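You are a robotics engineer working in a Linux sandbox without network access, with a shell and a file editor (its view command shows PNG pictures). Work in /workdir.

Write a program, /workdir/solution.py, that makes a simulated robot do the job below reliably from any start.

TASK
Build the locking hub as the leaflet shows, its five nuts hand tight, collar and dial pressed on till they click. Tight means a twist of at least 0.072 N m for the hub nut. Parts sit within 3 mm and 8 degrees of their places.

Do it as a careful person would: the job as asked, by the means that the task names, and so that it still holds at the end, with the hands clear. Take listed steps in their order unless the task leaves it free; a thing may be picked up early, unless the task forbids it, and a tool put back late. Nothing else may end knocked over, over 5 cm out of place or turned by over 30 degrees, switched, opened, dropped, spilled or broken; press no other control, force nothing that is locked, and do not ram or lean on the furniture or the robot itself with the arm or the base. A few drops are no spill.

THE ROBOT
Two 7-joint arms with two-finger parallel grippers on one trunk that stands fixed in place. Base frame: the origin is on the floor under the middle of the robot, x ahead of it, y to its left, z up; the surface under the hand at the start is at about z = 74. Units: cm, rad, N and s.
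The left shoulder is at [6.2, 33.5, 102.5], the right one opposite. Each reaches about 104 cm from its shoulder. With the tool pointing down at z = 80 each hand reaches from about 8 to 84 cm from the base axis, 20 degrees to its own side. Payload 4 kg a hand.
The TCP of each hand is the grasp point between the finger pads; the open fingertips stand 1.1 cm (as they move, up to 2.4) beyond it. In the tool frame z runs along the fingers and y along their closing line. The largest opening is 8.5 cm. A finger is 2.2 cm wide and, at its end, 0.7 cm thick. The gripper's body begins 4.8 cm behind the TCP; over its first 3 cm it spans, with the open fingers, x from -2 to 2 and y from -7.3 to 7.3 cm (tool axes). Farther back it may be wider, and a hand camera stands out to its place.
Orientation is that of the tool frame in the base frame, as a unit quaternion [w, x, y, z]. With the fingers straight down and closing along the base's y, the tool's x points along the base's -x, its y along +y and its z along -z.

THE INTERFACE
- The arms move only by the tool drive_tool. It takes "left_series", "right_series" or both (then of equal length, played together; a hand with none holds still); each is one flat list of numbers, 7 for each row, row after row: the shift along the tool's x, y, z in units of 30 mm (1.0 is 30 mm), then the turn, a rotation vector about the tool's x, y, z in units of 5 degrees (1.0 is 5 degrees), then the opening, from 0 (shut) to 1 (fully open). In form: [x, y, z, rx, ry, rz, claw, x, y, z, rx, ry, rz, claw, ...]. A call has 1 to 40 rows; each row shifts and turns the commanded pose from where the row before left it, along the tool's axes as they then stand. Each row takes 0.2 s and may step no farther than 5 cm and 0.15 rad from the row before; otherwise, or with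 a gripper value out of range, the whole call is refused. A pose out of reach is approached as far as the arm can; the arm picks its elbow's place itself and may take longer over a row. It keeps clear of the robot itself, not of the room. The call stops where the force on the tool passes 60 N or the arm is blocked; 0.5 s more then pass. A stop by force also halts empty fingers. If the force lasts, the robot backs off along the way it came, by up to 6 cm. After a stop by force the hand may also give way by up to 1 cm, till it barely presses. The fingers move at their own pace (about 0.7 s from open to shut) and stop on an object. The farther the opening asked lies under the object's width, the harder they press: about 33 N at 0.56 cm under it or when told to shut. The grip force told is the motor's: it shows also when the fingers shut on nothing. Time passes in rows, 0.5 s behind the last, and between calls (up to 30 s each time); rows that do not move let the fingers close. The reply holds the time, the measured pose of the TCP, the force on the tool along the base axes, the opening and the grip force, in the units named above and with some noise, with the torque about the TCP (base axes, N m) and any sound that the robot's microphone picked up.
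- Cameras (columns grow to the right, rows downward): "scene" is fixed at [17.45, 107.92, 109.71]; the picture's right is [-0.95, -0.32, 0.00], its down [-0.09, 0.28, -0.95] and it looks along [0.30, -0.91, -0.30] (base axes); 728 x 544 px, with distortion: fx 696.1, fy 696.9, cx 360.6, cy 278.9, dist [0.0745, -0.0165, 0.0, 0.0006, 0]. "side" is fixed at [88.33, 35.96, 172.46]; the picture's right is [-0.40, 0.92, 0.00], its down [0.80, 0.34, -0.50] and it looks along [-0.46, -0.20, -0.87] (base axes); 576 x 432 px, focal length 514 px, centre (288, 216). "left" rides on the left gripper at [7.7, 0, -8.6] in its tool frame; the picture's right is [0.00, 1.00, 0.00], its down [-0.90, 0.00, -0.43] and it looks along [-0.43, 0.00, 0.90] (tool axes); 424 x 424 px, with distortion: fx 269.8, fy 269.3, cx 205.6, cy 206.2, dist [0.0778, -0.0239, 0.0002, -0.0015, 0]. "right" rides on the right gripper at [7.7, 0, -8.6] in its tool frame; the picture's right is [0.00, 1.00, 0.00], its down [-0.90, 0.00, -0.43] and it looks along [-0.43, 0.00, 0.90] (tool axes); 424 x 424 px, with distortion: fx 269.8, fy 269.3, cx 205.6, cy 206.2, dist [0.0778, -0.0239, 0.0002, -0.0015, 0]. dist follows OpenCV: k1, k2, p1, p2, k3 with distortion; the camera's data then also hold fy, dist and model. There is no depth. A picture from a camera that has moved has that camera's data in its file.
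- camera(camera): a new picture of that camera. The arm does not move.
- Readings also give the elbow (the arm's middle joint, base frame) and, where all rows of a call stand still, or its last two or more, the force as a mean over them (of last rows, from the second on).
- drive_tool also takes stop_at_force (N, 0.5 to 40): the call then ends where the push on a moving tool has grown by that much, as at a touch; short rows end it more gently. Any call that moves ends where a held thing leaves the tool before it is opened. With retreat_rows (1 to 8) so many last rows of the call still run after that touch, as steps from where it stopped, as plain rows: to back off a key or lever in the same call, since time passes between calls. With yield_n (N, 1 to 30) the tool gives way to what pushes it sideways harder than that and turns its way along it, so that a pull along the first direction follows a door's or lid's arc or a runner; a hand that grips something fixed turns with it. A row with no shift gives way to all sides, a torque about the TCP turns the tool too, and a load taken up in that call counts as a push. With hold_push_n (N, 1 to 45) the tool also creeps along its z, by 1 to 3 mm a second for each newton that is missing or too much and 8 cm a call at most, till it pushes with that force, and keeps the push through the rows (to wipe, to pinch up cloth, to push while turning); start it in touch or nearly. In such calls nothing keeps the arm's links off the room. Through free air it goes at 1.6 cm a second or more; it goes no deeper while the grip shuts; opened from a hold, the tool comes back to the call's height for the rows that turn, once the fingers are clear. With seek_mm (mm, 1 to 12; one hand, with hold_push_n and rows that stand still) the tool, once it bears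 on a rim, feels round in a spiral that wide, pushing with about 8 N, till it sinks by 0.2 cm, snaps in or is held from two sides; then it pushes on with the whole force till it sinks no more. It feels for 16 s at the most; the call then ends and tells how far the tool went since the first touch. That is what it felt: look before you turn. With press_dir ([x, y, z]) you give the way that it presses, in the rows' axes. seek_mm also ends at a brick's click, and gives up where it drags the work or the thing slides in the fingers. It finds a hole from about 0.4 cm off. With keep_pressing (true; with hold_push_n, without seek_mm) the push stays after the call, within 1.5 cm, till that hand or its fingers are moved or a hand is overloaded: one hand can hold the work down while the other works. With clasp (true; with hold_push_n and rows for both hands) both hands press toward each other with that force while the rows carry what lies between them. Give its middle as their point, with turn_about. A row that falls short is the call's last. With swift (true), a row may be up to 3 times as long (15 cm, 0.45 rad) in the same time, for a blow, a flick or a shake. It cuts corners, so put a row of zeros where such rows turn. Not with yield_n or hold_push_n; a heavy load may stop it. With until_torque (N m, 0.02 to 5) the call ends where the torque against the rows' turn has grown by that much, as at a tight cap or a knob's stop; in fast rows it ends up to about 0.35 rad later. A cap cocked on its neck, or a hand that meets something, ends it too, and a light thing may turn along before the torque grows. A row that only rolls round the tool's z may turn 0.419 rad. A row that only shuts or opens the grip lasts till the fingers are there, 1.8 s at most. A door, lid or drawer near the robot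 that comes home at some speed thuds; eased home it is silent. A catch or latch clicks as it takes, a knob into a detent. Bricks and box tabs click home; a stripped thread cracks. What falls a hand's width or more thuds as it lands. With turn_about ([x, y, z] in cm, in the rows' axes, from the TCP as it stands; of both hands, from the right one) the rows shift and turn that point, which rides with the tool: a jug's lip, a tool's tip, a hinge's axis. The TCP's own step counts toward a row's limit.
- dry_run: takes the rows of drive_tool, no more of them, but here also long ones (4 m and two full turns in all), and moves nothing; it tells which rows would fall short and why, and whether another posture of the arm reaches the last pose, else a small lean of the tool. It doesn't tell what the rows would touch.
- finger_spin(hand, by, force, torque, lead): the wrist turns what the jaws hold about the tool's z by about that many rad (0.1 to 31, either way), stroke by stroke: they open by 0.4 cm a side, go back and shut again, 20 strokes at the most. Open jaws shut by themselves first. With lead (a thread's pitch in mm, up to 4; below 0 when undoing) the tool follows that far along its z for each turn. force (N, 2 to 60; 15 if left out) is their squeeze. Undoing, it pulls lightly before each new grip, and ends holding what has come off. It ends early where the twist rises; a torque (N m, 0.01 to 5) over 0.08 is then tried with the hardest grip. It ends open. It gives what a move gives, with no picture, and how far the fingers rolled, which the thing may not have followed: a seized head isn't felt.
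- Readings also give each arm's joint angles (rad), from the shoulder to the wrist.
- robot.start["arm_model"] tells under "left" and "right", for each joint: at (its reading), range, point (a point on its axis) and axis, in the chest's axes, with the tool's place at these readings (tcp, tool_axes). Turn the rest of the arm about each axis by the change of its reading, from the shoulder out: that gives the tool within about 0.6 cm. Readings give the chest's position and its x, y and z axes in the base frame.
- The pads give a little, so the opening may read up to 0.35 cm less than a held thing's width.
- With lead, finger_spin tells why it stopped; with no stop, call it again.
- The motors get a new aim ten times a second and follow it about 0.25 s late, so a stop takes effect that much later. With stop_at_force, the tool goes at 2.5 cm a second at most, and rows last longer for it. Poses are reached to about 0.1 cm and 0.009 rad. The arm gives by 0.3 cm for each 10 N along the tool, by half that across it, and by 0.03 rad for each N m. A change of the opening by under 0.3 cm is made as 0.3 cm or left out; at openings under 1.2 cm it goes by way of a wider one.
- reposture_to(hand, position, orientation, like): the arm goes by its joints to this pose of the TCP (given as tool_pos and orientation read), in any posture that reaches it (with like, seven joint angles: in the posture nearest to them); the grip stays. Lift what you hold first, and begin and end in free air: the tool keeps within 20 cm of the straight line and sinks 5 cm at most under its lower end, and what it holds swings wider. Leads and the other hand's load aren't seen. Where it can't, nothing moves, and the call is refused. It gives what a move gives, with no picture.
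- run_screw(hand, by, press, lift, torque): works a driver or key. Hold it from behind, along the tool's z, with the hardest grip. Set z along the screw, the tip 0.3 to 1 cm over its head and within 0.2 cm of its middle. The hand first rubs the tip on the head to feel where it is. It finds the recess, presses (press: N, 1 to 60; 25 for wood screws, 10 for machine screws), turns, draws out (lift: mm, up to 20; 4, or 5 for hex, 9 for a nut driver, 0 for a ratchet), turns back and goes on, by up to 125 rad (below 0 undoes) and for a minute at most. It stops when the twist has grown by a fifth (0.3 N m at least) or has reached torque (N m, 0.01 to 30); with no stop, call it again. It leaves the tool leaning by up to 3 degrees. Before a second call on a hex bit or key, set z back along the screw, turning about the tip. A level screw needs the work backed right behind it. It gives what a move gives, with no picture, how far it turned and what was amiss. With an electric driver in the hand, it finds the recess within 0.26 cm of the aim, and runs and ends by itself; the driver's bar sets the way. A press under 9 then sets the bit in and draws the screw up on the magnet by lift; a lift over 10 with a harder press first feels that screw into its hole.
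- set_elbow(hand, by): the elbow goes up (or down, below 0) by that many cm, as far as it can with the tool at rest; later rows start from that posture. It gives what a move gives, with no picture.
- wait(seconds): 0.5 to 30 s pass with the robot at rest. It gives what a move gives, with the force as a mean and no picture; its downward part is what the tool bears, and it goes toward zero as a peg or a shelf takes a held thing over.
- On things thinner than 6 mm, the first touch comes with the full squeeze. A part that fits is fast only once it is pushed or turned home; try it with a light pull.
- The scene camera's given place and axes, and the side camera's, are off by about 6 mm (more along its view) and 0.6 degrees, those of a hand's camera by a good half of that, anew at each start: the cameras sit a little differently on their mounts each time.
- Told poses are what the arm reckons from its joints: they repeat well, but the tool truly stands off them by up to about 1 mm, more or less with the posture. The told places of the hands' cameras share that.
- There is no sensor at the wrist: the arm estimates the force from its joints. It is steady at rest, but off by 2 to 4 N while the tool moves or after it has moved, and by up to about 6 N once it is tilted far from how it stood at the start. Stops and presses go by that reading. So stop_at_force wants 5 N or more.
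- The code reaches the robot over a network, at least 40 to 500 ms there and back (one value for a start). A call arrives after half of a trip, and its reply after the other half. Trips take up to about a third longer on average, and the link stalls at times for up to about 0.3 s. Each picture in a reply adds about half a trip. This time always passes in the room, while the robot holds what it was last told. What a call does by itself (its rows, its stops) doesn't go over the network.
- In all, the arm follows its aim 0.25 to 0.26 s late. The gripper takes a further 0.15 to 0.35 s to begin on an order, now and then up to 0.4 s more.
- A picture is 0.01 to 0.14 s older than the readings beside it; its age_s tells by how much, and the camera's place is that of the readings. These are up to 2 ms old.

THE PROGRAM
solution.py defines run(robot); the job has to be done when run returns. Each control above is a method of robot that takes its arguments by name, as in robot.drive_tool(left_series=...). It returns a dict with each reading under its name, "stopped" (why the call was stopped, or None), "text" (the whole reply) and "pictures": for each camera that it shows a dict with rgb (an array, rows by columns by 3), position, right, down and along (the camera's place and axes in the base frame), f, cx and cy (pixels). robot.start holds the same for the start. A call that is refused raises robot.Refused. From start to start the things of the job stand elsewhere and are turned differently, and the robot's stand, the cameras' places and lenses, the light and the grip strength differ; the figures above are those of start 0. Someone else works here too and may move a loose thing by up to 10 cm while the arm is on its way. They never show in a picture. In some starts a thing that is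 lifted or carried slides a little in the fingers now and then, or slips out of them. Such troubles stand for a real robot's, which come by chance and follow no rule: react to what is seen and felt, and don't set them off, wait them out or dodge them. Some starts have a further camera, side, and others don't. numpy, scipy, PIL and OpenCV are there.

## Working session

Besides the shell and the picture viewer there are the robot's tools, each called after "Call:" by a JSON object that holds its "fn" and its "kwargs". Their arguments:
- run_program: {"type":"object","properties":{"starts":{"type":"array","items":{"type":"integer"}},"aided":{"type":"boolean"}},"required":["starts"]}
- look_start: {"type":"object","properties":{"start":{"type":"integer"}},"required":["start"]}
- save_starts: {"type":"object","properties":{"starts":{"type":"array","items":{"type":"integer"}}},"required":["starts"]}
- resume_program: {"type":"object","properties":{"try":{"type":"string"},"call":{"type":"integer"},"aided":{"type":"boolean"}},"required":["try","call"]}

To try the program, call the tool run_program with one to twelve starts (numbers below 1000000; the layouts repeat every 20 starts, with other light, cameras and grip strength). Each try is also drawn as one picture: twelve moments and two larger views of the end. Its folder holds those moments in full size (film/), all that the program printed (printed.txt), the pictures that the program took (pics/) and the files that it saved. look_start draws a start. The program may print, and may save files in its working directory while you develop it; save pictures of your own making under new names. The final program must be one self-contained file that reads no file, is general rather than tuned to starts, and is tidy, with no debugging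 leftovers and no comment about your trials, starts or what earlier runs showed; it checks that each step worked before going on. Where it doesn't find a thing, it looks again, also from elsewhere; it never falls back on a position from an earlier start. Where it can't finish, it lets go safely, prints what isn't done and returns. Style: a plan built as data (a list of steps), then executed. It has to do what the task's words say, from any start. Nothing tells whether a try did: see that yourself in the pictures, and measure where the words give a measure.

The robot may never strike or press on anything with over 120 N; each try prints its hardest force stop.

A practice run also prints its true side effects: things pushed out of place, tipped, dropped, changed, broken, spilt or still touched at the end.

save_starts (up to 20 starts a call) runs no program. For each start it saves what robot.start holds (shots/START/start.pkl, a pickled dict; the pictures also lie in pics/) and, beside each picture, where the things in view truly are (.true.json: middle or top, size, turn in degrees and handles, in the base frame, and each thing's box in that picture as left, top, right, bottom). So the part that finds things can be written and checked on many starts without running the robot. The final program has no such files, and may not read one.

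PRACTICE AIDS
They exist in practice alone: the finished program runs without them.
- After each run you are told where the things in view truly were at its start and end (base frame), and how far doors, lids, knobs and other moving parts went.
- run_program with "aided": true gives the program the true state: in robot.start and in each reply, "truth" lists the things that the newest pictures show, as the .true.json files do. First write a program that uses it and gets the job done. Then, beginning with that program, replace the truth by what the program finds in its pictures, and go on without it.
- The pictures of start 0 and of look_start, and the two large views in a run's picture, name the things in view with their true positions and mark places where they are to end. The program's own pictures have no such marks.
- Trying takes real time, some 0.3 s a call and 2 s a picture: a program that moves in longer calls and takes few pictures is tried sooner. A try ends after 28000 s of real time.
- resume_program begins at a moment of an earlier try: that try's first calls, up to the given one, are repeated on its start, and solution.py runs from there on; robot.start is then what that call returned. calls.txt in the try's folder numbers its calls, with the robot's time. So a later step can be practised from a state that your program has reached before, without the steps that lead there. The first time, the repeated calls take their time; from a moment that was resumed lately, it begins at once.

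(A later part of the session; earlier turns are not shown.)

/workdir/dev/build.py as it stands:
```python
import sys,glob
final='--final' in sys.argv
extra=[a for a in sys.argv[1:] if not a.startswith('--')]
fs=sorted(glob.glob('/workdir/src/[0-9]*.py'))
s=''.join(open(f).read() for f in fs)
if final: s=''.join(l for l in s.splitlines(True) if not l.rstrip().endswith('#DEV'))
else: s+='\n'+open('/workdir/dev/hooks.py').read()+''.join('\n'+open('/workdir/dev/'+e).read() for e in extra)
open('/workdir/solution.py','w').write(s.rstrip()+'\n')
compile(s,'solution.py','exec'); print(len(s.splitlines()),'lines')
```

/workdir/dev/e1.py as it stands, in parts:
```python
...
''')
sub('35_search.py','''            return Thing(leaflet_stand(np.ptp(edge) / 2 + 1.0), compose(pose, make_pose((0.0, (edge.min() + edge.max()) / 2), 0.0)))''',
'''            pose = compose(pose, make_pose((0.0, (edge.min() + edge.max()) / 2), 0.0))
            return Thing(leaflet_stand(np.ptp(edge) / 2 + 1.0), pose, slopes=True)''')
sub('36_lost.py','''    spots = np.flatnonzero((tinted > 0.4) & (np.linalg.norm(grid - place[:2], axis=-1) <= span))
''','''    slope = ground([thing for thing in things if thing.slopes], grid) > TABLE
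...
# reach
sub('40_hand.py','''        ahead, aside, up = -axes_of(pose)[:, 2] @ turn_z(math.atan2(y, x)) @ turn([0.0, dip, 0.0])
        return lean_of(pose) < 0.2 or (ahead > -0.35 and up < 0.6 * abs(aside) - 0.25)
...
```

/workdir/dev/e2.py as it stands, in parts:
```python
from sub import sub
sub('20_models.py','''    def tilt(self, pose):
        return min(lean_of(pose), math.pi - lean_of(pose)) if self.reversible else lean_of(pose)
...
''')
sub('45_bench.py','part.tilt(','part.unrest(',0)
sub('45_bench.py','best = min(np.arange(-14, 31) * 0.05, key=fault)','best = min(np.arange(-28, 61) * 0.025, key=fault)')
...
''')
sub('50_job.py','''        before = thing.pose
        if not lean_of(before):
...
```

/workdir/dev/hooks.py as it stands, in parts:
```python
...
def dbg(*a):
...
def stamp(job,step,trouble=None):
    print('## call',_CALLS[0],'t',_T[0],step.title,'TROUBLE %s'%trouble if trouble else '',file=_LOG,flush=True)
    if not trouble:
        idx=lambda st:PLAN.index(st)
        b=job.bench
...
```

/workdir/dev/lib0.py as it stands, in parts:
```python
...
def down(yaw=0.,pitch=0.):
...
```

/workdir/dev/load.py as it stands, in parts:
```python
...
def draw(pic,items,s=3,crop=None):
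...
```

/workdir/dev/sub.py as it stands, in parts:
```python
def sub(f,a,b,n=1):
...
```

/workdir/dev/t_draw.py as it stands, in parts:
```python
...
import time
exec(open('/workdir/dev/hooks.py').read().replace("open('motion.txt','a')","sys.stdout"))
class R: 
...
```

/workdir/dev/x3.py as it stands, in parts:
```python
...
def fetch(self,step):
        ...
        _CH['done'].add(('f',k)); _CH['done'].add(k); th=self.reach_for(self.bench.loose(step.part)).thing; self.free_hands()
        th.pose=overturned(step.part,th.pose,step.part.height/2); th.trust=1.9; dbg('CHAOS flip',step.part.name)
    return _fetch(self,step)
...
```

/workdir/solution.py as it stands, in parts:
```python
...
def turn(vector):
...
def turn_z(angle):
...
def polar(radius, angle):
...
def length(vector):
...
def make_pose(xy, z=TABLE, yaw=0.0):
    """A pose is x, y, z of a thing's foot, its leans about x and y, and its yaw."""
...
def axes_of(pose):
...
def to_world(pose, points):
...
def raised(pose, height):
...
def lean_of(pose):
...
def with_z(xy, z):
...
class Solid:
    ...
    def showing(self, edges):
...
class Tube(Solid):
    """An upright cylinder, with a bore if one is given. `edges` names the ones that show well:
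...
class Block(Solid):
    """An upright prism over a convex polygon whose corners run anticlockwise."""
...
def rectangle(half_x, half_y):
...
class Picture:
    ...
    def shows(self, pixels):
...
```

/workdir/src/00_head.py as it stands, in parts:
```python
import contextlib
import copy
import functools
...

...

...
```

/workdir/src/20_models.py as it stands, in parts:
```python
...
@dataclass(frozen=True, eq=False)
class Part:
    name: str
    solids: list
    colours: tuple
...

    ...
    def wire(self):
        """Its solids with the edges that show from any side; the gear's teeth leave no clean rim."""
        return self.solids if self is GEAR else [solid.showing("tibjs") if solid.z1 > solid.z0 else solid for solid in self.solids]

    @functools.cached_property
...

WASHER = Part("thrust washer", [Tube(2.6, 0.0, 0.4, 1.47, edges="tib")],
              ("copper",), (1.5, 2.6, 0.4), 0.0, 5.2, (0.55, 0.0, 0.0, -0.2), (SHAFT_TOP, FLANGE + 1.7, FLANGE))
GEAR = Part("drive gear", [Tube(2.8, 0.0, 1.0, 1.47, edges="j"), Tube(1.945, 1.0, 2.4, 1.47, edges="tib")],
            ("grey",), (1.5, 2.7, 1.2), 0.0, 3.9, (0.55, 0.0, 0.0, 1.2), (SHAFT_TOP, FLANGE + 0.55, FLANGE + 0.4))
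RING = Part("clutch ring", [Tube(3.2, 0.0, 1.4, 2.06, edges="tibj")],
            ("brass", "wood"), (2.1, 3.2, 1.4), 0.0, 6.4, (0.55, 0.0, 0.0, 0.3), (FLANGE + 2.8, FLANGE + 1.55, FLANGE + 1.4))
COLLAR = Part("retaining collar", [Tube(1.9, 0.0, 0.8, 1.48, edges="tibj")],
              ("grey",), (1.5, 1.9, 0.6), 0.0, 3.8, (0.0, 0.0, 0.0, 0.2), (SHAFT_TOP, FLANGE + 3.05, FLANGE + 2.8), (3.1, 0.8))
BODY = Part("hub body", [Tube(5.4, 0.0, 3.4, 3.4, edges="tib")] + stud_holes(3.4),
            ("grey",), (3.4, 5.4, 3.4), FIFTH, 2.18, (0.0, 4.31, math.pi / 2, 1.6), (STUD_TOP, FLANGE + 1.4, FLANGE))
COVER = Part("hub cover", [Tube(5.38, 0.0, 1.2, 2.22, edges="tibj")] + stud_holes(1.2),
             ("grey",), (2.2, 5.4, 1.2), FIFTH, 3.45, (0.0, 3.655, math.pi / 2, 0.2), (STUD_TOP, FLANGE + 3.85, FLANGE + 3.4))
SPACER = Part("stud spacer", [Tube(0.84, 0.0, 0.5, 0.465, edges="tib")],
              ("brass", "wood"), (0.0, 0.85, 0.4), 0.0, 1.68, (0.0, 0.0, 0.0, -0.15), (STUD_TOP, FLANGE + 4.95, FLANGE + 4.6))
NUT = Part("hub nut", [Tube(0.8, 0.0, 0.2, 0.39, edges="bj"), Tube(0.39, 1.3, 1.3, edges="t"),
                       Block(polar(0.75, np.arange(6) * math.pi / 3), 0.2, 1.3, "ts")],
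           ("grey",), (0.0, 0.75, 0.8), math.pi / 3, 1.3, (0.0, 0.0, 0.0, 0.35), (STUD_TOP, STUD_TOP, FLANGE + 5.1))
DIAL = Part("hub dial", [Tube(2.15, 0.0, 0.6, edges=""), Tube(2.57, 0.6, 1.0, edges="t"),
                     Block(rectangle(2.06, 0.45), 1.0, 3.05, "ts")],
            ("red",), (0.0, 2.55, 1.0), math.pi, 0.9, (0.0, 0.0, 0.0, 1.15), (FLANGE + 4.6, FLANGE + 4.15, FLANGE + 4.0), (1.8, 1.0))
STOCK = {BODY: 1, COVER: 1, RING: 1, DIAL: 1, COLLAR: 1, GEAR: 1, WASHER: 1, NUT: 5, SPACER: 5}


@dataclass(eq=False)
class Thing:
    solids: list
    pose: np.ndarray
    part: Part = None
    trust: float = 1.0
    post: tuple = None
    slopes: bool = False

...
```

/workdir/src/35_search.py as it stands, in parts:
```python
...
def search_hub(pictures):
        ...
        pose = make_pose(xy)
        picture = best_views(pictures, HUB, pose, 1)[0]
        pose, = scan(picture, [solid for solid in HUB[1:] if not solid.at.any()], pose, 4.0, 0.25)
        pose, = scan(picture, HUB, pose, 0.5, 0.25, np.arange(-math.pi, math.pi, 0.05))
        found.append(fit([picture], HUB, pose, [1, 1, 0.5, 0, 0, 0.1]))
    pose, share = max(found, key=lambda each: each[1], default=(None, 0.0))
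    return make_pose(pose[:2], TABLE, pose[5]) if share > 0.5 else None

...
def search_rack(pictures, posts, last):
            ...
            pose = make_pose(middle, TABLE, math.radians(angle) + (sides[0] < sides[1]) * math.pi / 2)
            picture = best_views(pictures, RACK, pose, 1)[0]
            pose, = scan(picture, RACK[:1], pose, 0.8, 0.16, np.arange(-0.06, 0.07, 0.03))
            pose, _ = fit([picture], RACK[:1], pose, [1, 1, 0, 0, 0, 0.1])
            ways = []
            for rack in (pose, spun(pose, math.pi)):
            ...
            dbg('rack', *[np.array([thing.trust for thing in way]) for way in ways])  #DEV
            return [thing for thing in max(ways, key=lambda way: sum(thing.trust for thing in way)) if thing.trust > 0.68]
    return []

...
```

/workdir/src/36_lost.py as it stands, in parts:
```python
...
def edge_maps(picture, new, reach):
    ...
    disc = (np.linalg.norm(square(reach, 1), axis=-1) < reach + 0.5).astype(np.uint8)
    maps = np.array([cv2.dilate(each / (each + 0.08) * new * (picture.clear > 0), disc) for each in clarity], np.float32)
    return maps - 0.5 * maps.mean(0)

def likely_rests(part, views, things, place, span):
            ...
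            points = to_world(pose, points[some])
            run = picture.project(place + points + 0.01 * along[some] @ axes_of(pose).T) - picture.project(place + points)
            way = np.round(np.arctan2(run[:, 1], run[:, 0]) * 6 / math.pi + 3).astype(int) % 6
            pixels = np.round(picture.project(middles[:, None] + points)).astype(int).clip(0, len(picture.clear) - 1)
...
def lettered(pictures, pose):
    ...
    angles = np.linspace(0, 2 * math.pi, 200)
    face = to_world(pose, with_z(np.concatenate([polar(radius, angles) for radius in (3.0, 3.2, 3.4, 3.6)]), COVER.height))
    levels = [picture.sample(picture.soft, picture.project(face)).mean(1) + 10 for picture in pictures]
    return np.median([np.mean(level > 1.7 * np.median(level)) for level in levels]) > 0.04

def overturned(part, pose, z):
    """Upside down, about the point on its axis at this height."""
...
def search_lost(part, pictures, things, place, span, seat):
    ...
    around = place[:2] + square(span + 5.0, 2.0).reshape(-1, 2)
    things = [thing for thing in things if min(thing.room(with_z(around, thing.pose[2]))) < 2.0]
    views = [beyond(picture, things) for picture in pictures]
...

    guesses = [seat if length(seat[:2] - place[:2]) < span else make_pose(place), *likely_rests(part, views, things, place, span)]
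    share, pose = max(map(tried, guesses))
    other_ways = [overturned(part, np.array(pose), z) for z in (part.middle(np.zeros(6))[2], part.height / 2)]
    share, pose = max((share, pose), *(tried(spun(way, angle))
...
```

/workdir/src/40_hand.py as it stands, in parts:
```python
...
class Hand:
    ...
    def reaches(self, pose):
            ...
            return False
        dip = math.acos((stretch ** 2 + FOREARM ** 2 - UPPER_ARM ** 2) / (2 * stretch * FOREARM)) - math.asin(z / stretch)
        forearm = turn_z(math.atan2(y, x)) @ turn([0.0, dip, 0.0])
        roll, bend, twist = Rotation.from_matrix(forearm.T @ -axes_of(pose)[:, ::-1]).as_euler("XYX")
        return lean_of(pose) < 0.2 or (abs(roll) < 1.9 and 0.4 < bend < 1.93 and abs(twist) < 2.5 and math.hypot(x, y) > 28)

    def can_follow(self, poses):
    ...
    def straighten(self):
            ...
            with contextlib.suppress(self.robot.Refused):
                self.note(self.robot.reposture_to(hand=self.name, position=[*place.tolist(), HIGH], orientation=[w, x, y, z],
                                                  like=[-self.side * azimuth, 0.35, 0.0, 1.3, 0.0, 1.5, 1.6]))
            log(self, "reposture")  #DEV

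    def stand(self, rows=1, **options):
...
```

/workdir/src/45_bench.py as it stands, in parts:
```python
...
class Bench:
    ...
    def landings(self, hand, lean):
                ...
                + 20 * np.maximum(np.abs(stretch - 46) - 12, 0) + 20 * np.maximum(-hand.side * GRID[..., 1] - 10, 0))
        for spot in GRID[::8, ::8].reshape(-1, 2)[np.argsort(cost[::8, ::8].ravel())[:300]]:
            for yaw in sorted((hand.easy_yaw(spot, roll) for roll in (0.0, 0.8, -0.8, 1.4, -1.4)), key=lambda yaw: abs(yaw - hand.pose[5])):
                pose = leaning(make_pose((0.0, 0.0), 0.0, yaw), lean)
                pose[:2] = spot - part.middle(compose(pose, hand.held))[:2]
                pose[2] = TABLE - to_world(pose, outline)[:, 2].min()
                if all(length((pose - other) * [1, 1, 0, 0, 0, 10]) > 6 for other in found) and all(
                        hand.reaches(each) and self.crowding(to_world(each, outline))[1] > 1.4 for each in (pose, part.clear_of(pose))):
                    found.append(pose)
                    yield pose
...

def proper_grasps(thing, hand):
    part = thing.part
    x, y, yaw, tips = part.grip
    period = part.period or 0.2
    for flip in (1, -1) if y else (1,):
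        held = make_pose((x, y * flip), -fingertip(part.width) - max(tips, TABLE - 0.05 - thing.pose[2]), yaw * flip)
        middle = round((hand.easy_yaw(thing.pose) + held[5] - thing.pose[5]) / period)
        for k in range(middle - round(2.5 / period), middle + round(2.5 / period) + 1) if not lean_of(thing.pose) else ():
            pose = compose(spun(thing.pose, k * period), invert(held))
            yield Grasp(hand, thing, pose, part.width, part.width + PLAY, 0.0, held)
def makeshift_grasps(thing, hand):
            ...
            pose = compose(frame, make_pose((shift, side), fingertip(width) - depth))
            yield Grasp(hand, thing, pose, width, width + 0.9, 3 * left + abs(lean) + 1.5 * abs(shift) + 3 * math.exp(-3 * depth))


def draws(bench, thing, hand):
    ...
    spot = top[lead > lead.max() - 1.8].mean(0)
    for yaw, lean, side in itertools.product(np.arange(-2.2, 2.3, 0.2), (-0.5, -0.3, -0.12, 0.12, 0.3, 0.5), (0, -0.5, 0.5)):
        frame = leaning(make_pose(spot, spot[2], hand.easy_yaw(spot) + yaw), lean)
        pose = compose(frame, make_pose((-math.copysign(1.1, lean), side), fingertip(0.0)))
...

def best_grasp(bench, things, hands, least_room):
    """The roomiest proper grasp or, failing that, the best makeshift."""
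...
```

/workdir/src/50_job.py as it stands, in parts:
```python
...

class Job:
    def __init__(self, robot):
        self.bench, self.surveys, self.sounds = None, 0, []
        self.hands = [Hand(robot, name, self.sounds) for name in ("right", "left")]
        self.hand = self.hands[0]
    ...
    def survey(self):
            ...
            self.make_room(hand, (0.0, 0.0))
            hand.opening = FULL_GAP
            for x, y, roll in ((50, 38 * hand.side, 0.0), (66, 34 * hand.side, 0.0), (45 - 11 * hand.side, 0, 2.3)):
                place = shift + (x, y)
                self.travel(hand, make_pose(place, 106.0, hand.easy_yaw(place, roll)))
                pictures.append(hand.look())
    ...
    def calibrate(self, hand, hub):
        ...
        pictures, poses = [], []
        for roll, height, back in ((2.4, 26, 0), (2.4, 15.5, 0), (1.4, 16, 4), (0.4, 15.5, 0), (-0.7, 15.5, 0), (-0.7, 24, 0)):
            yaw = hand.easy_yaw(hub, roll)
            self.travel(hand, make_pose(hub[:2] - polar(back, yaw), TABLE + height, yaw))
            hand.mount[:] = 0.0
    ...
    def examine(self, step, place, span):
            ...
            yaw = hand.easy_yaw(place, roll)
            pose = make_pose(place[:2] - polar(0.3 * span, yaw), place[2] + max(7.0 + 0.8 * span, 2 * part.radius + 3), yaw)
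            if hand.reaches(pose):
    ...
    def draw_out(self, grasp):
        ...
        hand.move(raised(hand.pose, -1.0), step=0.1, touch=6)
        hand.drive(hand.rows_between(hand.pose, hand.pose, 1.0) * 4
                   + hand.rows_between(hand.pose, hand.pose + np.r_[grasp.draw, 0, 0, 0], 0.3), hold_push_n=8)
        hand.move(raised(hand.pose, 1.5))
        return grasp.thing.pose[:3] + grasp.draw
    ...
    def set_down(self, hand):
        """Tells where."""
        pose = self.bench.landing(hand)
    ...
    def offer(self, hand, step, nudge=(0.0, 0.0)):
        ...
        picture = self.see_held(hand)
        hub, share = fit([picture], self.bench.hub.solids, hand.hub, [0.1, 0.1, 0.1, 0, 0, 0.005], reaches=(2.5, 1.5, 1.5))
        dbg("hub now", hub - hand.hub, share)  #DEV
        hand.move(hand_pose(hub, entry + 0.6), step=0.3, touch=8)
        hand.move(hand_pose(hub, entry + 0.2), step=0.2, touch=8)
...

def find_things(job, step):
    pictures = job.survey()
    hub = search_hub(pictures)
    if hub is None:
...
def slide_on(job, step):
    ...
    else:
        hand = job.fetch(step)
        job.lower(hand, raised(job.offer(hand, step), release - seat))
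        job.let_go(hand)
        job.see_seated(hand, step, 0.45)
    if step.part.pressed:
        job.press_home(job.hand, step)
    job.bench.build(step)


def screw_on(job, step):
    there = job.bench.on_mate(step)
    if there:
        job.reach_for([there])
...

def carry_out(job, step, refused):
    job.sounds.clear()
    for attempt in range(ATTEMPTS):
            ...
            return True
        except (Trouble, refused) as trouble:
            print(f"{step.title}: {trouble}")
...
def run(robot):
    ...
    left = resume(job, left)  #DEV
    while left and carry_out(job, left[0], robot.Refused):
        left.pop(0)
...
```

```bash
cd /workdir/dev && python - <<'E'
from sub import sub
import re
sub('00_head.py','import contextlib\n','''"""Builds the locking hub as its leaflet shows.

The job is the list PLAN at the end of this file. The hand cameras find the hub and the parts by
fitting edge models to their pictures. Each part is measured again in the fingers, lined up with the
shaft or a stud, put on, and checked by sight, click or twist. After a step that did not work, the
hands are freed, the table is looked over afresh and the step is tried again. Units: cm, rad and N.
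"""
import contextlib
''')
sub('20_models.py','''        return self.solids if self is GEAR else [solid.showing("tibjs") if solid.z1 > solid.z0 else solid for solid in self.solids]
''','''        return [solid.showing("tibjs") if solid.z1 > solid.z0 and self is not GEAR else solid for solid in self.solids]
''')
s=open('../src/20_models.py').read()
a=s.index('WASHER = Part('); b=s.index('STOCK = {')
s=s[:a]+'''WASHER = Part("thrust washer", [Tube(2.6, 0.0, 0.4, 1.47, edges="tib")],
              colours=("copper",), face=(1.5, 2.6, 0.4), period=0.0, width=5.2,
              grip=(0.55, 0.0, 0.0, -0.2), heights=(SHAFT_TOP, FLANGE + 1.7, FLANGE))
GEAR = Part("drive gear", [Tube(2.8, 0.0, 1.0, 1.47, edges="j"), Tube(1.945, 1.0, 2.4, 1.47, edges="tib")],
            colours=("grey",), face=(1.5, 2.7, 1.2), period=0.0, width=3.9,
            grip=(0.55, 0.0, 0.0, 1.2), heights=(SHAFT_TOP, FLANGE + 0.55, FLANGE + 0.4))
RING = Part("clutch ring", [Tube(3.2, 0.0, 1.4, 2.06, edges="tibj")],
            colours=("brass", "wood"), face=(2.1, 3.2, 1.4), period=0.0, width=6.4,
            grip=(0.55, 0.0, 0.0, 0.3), heights=(FLANGE + 2.8, FLANGE + 1.55, FLANGE + 1.4))
COLLAR = Part("retaining collar", [Tube(1.9, 0.0, 0.8, 1.48, edges="tibj")],
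              colours=("grey",), face=(1.5, 1.9, 0.6), period=0.0, width=3.8,
              grip=(0.0, 0.0, 0.0, 0.2), heights=(SHAFT_TOP, FLANGE + 3.05, FLANGE + 2.8), pressed=(3.1, 0.8))
BODY = Part("hub body", [Tube(5.4, 0.0, 3.4, 3.4, edges="tib")] + stud_holes(3.4),
            colours=("grey",), face=(3.4, 5.4, 3.4), period=FIFTH, width=2.18,
            grip=(0.0, 4.31, math.pi / 2, 1.6), heights=(STUD_TOP, FLANGE + 1.4, FLANGE))
COVER = Part("hub cover", [Tube(5.38, 0.0, 1.2, 2.22, edges="tibj")] + stud_holes(1.2),
             colours=("grey",), face=(2.2, 5.4, 1.2), period=FIFTH, width=3.45,
             grip=(0.0, 3.655, math.pi / 2, 0.2), heights=(STUD_TOP, FLANGE + 3.85, FLANGE + 3.4))
SPACER = Part("stud spacer", [Tube(0.84, 0.0, 0.5, 0.465, edges="tib")],
              colours=("brass", "wood"), face=(0.0, 0.85, 0.4), period=0.0, width=1.68,
              grip=(0.0, 0.0, 0.0, -0.15), heights=(STUD_TOP, FLANGE + 4.95, FLANGE + 4.6))
NUT = Part("hub nut", [Tube(0.8, 0.0, 0.2, 0.39, edges="bj"), Tube(0.39, 1.3, 1.3, edges="t"),
                       Block(polar(0.75, np.arange(6) * math.pi / 3), 0.2, 1.3, "ts")],
           colours=("grey",), face=(0.0, 0.75, 0.8), period=math.pi / 3, width=1.3,
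           grip=(0.0, 0.0, 0.0, 0.35), heights=(STUD_TOP, STUD_TOP, FLANGE + 5.1))
DIAL = Part("hub dial", [Tube(2.15, 0.0, 0.6, edges=""), Tube(2.57, 0.6, 1.0, edges="t"),
                         Block(rectangle(2.06, 0.45), 1.0, 3.05, "ts")],
            colours=("red",), face=(0.0, 2.55, 1.0), period=math.pi, width=0.9,
            grip=(0.0, 0.0, 0.0, 1.15), heights=(FLANGE + 4.6, FLANGE + 4.15, FLANGE + 4.0), pressed=(1.8, 1.0))
'''+s[b:]
open('../src/20_models.py','w').write(s)
sub('20_models.py','''class Thing:
    solids''','''class Thing:
    """Something on the table. `post` is the rack's post that it sits on; nothing rests on one that `slopes`."""
    solids''')
sub('20_models.py','''class Part:
    name''','''class Part:
    """A kind of part: what it looks like, how it is held and where it goes."""
    name''')

# search
sub('35_search.py','''        picture = best_views(pictures, HUB, pose, 1)[0]
        pose, = scan(picture, [solid for solid in HUB[1:] if not solid.at.any()], pose, 4.0, 0.25)
        pose, = scan(picture, HUB, pose, 0.5, 0.25, np.arange(-math.pi, math.pi, 0.05))
        found.append(fit([picture], HUB, pose, [1, 1, 0.5, 0, 0, 0.1]))
''','''        for picture in best_views(pictures, HUB, pose, 1):
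            pose, = scan(picture, [solid for solid in HUB[1:] if not solid.at.any()], pose, 4.0, 0.25)
            pose, = scan(picture, HUB, pose, 0.5, 0.25, np.arange(-math.pi, math.pi, 0.05))
            found.append(fit([picture], HUB, pose, [1, 1, 0.5, 0, 0, 0.1]))
''')
sub('35_search.py','''            picture = best_views(pictures, RACK, pose, 1)[0]
            pose, = scan(picture, RACK[:1], pose, 0.8, 0.16, np.arange(-0.06, 0.07, 0.03))
            pose, _ = fit([picture], RACK[:1], pose, [1, 1, 0, 0, 0, 0.1])
''','''            for picture in best_views(pictures, RACK, pose, 1):
                pose, = scan(picture, RACK[:1], pose, 0.8, 0.16, np.arange(-0.06, 0.07, 0.03))
                pose, _ = fit([picture], RACK[:1], pose, [1, 1, 0, 0, 0, 0.1])
''')
sub('35_search.py','''            return [thing for thing in max(ways, key=lambda way: sum(thing.trust for thing in way)) if thing.trust > 0.68]
''','''            best = max(ways, key=lambda way: sum(thing.trust for thing in way))
            return [thing for thing in best if thing.trust > 0.68]
''')

# lost
sub('36_lost.py','''    maps = np.array([cv2.dilate(each / (each + 0.08) * new * (picture.clear > 0), disc) for each in clarity], np.float32)
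''','''    usable = new * (picture.clear > 0)
    maps = np.array([cv2.dilate(each / (each + 0.08) * usable, disc) for each in clarity], np.float32)
''')
sub('36_lost.py','''            run = picture.project(place + points + 0.01 * along[some] @ axes_of(pose).T) - picture.project(place + points)
''','''            onward = 0.01 * along[some] @ axes_of(pose).T
            run = picture.project(place + points + onward) - picture.project(place + points)
''')
sub('36_lost.py','''    face = to_world(pose, with_z(np.concatenate([polar(radius, angles) for radius in (3.0, 3.2, 3.4, 3.6)]), COVER.height))
''','''    band = np.concatenate([polar(radius, angles) for radius in (3.0, 3.2, 3.4, 3.6)])
    face = to_world(pose, with_z(band, COVER.height))
''')
sub('36_lost.py','''    guesses = [seat if length(seat[:2] - place[:2]) < span else make_pose(place), *likely_rests(part, views, things, place, span)]
    share, pose = max(map(tried, guesses))
''','''    plain = seat if length(seat[:2] - place[:2]) < span else make_pose(place)
    share, pose = max(map(tried, [plain, *likely_rests(part, views, things, place, span)]))
''')
sub('36_lost.py','if min(thing.room(with_z(around, thing.pose[2]))) < 2.0]','if min(thing.room(with_z(around, thing.pose[2])), default=9.0) < 2.0]')
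s=open('../src/36_lost.py').read().replace('overturned(part, ','overturned(')
open('../src/36_lost.py','w').write(s)
s=open('x3.py').read().replace('overturned(step.part,','overturned('); open('x3.py','w').write(s)

# hand
sub('40_hand.py','''        dip = math.acos((stretch ** 2 + FOREARM ** 2 - UPPER_ARM ** 2) / (2 * stretch * FOREARM)) - math.asin(z / stretch)
        forearm = turn_z(math.atan2(y, x)) @ turn([0.0, dip, 0.0])
''','''        at_wrist = math.acos((stretch ** 2 + FOREARM ** 2 - UPPER_ARM ** 2) / (2 * stretch * FOREARM))
        forearm = turn_z(math.atan2(y, x)) @ turn([0.0, at_wrist - math.asin(z / stretch), 0.0])
''')
sub('40_hand.py','''        return lean_of(pose) < 0.2 or (abs(roll) < 1.9 and 0.4 < bend < 1.93 and abs(twist) < 2.5 and math.hypot(x, y) > 28)
''','''        at_ease = abs(roll) < 1.9 and 0.4 < bend < 1.93 and abs(twist) < 2.5 and math.hypot(x, y) > 28
        return at_ease or lean_of(pose) < 0.2
''')
sub('40_hand.py','''                self.note(self.robot.reposture_to(hand=self.name, position=[*place.tolist(), HIGH], orientation=[w, x, y, z],
                                                  like=[-self.side * azimuth, 0.35, 0.0, 1.3, 0.0, 1.5, 1.6]))
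''','''                self.note(self.robot.reposture_to(
                    hand=self.name, position=[*place.tolist(), HIGH], orientation=[w, x, y, z],
                    like=[-self.side * azimuth, 0.35, 0.0, 1.3, 0.0, 1.5, 1.6]))
''')

# bench
sub('45_bench.py','''        for spot in GRID[::8, ::8].reshape(-1, 2)[np.argsort(cost[::8, ::8].ravel())[:300]]:
            for yaw in sorted((hand.easy_yaw(spot, roll) for roll in (0.0, 0.8, -0.8, 1.4, -1.4)), key=lambda yaw: abs(yaw - hand.pose[5])):
''','''
        def free(pose):
            return hand.reaches(pose) and self.crowding(to_world(pose, outline))[1] > 1.4

        for spot in GRID[::8, ::8].reshape(-1, 2)[np.argsort(cost[::8, ::8].ravel())[:300]]:
            yaws = [hand.easy_yaw(spot, roll) for roll in (0.0, 0.8, -0.8, 1.4, -1.4)]
            for yaw in sorted(yaws, key=lambda yaw: abs(yaw - hand.pose[5])):
''')
sub('45_bench.py','''                if all(length((pose - other) * [1, 1, 0, 0, 0, 10]) > 6 for other in found) and all(
                        hand.reaches(each) and self.crowding(to_world(each, outline))[1] > 1.4 for each in (pose, part.clear_of(pose))):
''','''                new = all(length((pose - other) * [1, 1, 0, 0, 0, 10]) > 6 for other in found)
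                if new and free(pose) and free(part.clear_of(pose)):
''')
sub('45_bench.py','''def proper_grasps(thing, hand):
    part = thing.part
''','''def proper_grasps(thing, hand):
    """The part's own grip, at each turn that its symmetry allows, if it stands upright."""
    if lean_of(thing.pose):
        return
    part = thing.part
''')
sub('45_bench.py','''        for k in range(middle - round(2.5 / period), middle + round(2.5 / period) + 1) if not lean_of(thing.pose) else ():
''','''        for k in range(middle - round(2.5 / period), middle + round(2.5 / period) + 1):
''')
sub('45_bench.py','''            yield Grasp(hand, thing, pose, width, width + 0.9, 3 * left + abs(lean) + 1.5 * abs(shift) + 3 * math.exp(-3 * depth))
''','''            cost = 3 * left + abs(lean) + 1.5 * abs(shift) + 3 * math.exp(-3 * depth)
            yield Grasp(hand, thing, pose, width, width + 0.9, cost)
''')
sub('45_bench.py','''    for yaw, lean, side in itertools.product(np.arange(-2.2, 2.3, 0.2), (-0.5, -0.3, -0.12, 0.12, 0.3, 0.5), (0, -0.5, 0.5)):
''','''    leans = (-0.5, -0.3, -0.12, 0.12, 0.3, 0.5)
    for yaw, lean, side in itertools.product(np.arange(-2.2, 2.3, 0.2), leans, (0, -0.5, 0.5)):
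''')
s=open('../src/45_bench.py').read()
a=s.index('def best_grasp(')
s=s[:a]+'''def tightness(bench, grasp):
    """A cost for how near the hand comes to other things in a grasp, and the least room that it has."""
    pose = raised(grasp.pose, 0.12)
    shut, wide = (to_world(pose, hand_surface(round(gap, 1))) for gap in (grasp.width, grasp.opening))
    if shut[:, 2].min() <= TABLE + 0.04 or not grasp.hand.reaches(grasp.pose):
        return math.inf, -math.inf
    cost, room = bench.crowding(wide if grasp.draw is None else np.r_[wide, wide + grasp.draw], grasp.thing)
    if grasp.held is not None:
        return cost, room
    room = min(room + 0.05, bench.crowding(shut, grasp.thing)[1] + 0.15)
    return cost + 12 * max(0.55 - room, 0), min([room, *grasp.thing.room(wide)])


def best_grasp(bench, things, hands, least_room):
    """The roomiest proper grasp or, failing that, the best makeshift or draw."""
    for kind in (proper_grasps, makeshift_grasps, functools.partial(draws, bench)):
        grasps = [grasp for thing in things for hand in hands for grasp in kind(thing, hand)]
        best, least = None, math.inf
        for grasp in sorted(grasps, key=lambda grasp: grasp.cost):
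            hand, pose = grasp.hand, grasp.pose
            cost = (grasp.cost + 0.15 * abs(pose[5] - hand.easy_yaw(pose, 1.6))
                    + 0.1 * max(-hand.side * pose[1], 0) + 0.004 * length(pose[:2] - hand.pose[:2]))
            if cost < least:
                crowding, room = tightness(bench, grasp)
                if room > least_room and cost + crowding < least:
                    best, least = grasp, cost + crowding
        if best:
            return best
    raise Trouble("no hand can get at it" if things else "it is not in sight")


'''
open('../src/45_bench.py','w').write(s)

# job
sub('50_job.py','''        for roll, height, back in ((2.4, 26, 0), (2.4, 15.5, 0), (1.4, 16, 4), (0.4, 15.5, 0), (-0.7, 15.5, 0), (-0.7, 24, 0)):
''','''        for roll, height, back in ((2.4, 26, 0), (2.4, 15.5, 0), (1.4, 16, 4),
                                   (0.4, 15.5, 0), (-0.7, 15.5, 0), (-0.7, 24, 0)):
''')
sub('50_job.py','''        hand.opening = FULL_GAP
        for roll in np.array([2.1, 0.7, -0.7, -2.1]) + 0.2 * math.sin(self.surveys):
''','''        hand.opening = FULL_GAP
        height = place[2] + max(7.0 + 0.8 * span, 2 * part.radius + 3)
        for roll in np.array([2.1, 0.7, -0.7, -2.1]) + 0.2 * math.sin(self.surveys):
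''')
sub('50_job.py','place[2] + max(7.0 + 0.8 * span, 2 * part.radius + 3), yaw)','height, yaw)')
sub('50_job.py','''        hub, share = fit([picture], self.bench.hub.solids, hand.hub, [0.1, 0.1, 0.1, 0, 0, 0.005], reaches=(2.5, 1.5, 1.5))
        dbg("hub now", hub - hand.hub, share)  #DEV
''','''        hub, _ = fit([picture], self.bench.hub.solids, hand.hub, [0.1, 0.1, 0.1, 0, 0, 0.005], reaches=(2.5, 1.5, 1.5))
        dbg("hub now", hub - hand.hub, _)  #DEV
''')
sub('50_job.py','''        hand.drive(hand.rows_between(hand.pose, hand.pose, 1.0) * 4
                   + hand.rows_between(hand.pose, hand.pose + np.r_[grasp.draw, 0, 0, 0], 0.3), hold_push_n=8)
''','''        bear_down = [hand.row(hand.pose, hand.pose)] * 4
        hand.drive(bear_down + hand.rows_between(hand.pose, hand.pose + np.r_[grasp.draw, 0, 0, 0], 0.3), hold_push_n=8)
''')
sub('50_job.py','''        hand = job.fetch(step)
        job.lower(''','''        hand = job.fetch(step)
        job.sounds.clear()
        job.lower(''')
sub('50_job.py','''        job.press_home(job.hand, step)
''','''        job.press_home(job.hand, step)
        job.see_seated(job.hand, step, 0.3)
''')
sub('50_job.py','''def screw_on(job, step):
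''','''def screw_on(job, step):
    """Starts a nut on its stud, screws it down hand tight and sees that it is down."""
''')
sub('50_job.py','''def find_things(job, step):
''','''def find_things(job, step):
    """Looks the table over, and measures the hub's place with each hand."""
''')
sub('50_job.py','''def carry_out(job, step, refused):
''','''def carry_out(job, step):
    """Tells whether the step got done. Whatever goes wrong, the next attempt begins with a fresh look."""
''')
sub('50_job.py','except (Trouble, refused) as trouble:','except Exception as trouble:')
sub('50_job.py','carry_out(job, left[0], robot.Refused)','carry_out(job, left[0])')
sub('50_job.py','''class Job:
''','''class Job:
    """The two hands at work. `hand` is the one that was used last; `sounds` is what has been heard in this step."""

''')
sub('50_job.py','''        """Tells where."""''','''        """Puts the hand's load down on a bare place; tells where."""''')
s=open('hooks.py').read().replace("    if not trouble:\n        idx","    if trouble and not isinstance(trouble,Trouble):\n        import traceback; print(traceback.format_exc())\n    if not trouble:\n        idx"); open('hooks.py','w').write(s)
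E
cd .. && python dev/build.py --final && awk 'length>120{print FNR": "length": "$0}' solution.py; grep -n "dbg\|#DEV\|VERBOSE\|_CALLS" solution.py; grep -h "seated hub dial" runs/026*/motion.txt; python dev/t_draw.py 026_start110/state0424 | head -2
```

```text
1686 lines
# [146] seated hub dial [-0.033 -0.007  0.1   -0.006 -0.015  0.008] 0.884
# [133] seated hub dial [-0.028  0.012  0.155 -0.015 -0.003  0.02 ] 0.854
# [156] seated hub dial [-0.021 -0.002  0.19  -0.004 -0.006  0.017] 0.908
# [119] seated hub dial [-0.05  -0.016  0.149 -0.003 -0.01   0.029] 0.874
# [126] seated hub dial [-0.029 -0.003  0.21  -0.007 -0.01   0.027] 0.916
# [119] seated hub dial [ 0.003  0.01   0.231 -0.005  0.005  0.034] 0.9
# [130] seated hub dial [-0.02  -0.     0.167 -0.004 -0.009  0.023] 0.918
# [158] seated hub dial [-0.003  0.015  0.167 -0.01  -0.004  0.025] 0.913
# [172] seated hub dial [-0.023 -0.007  0.176  0.    -0.009  0.034] 0.904
# [196] seated hub dial [-0.039 -0.002  0.113 -0.007 -0.009  0.031] 0.801
# [119] seated hub dial [-0.015  0.016  0.109 -0.014 -0.006  0.039] 0.865
# [136] seated hub dial [ 0.007  0.024  0.102 -0.015 -0.002  0.026] 0.884
right [-15.245 -33.794] [ 27.868 -23.04   76.669  -0.247   0.042  -1.738] 6.39 None room 0.49 [-0.567 -0.633 -1.667] 1s
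left [-15.245 -33.794] [ 27.792 -23.497  76.577  -0.      0.      1.404] 6.29 None room 0.91 [ 0.6    0.633 -1.663] 1s
```

```bash
cd /workdir && python dev/build.py --final && cp solution.py dev/final_a.py && md5sum solution.py
```

```text
1686 lines
df1ea4d3aaac7c678419ab3639a7c351  solution.py
```

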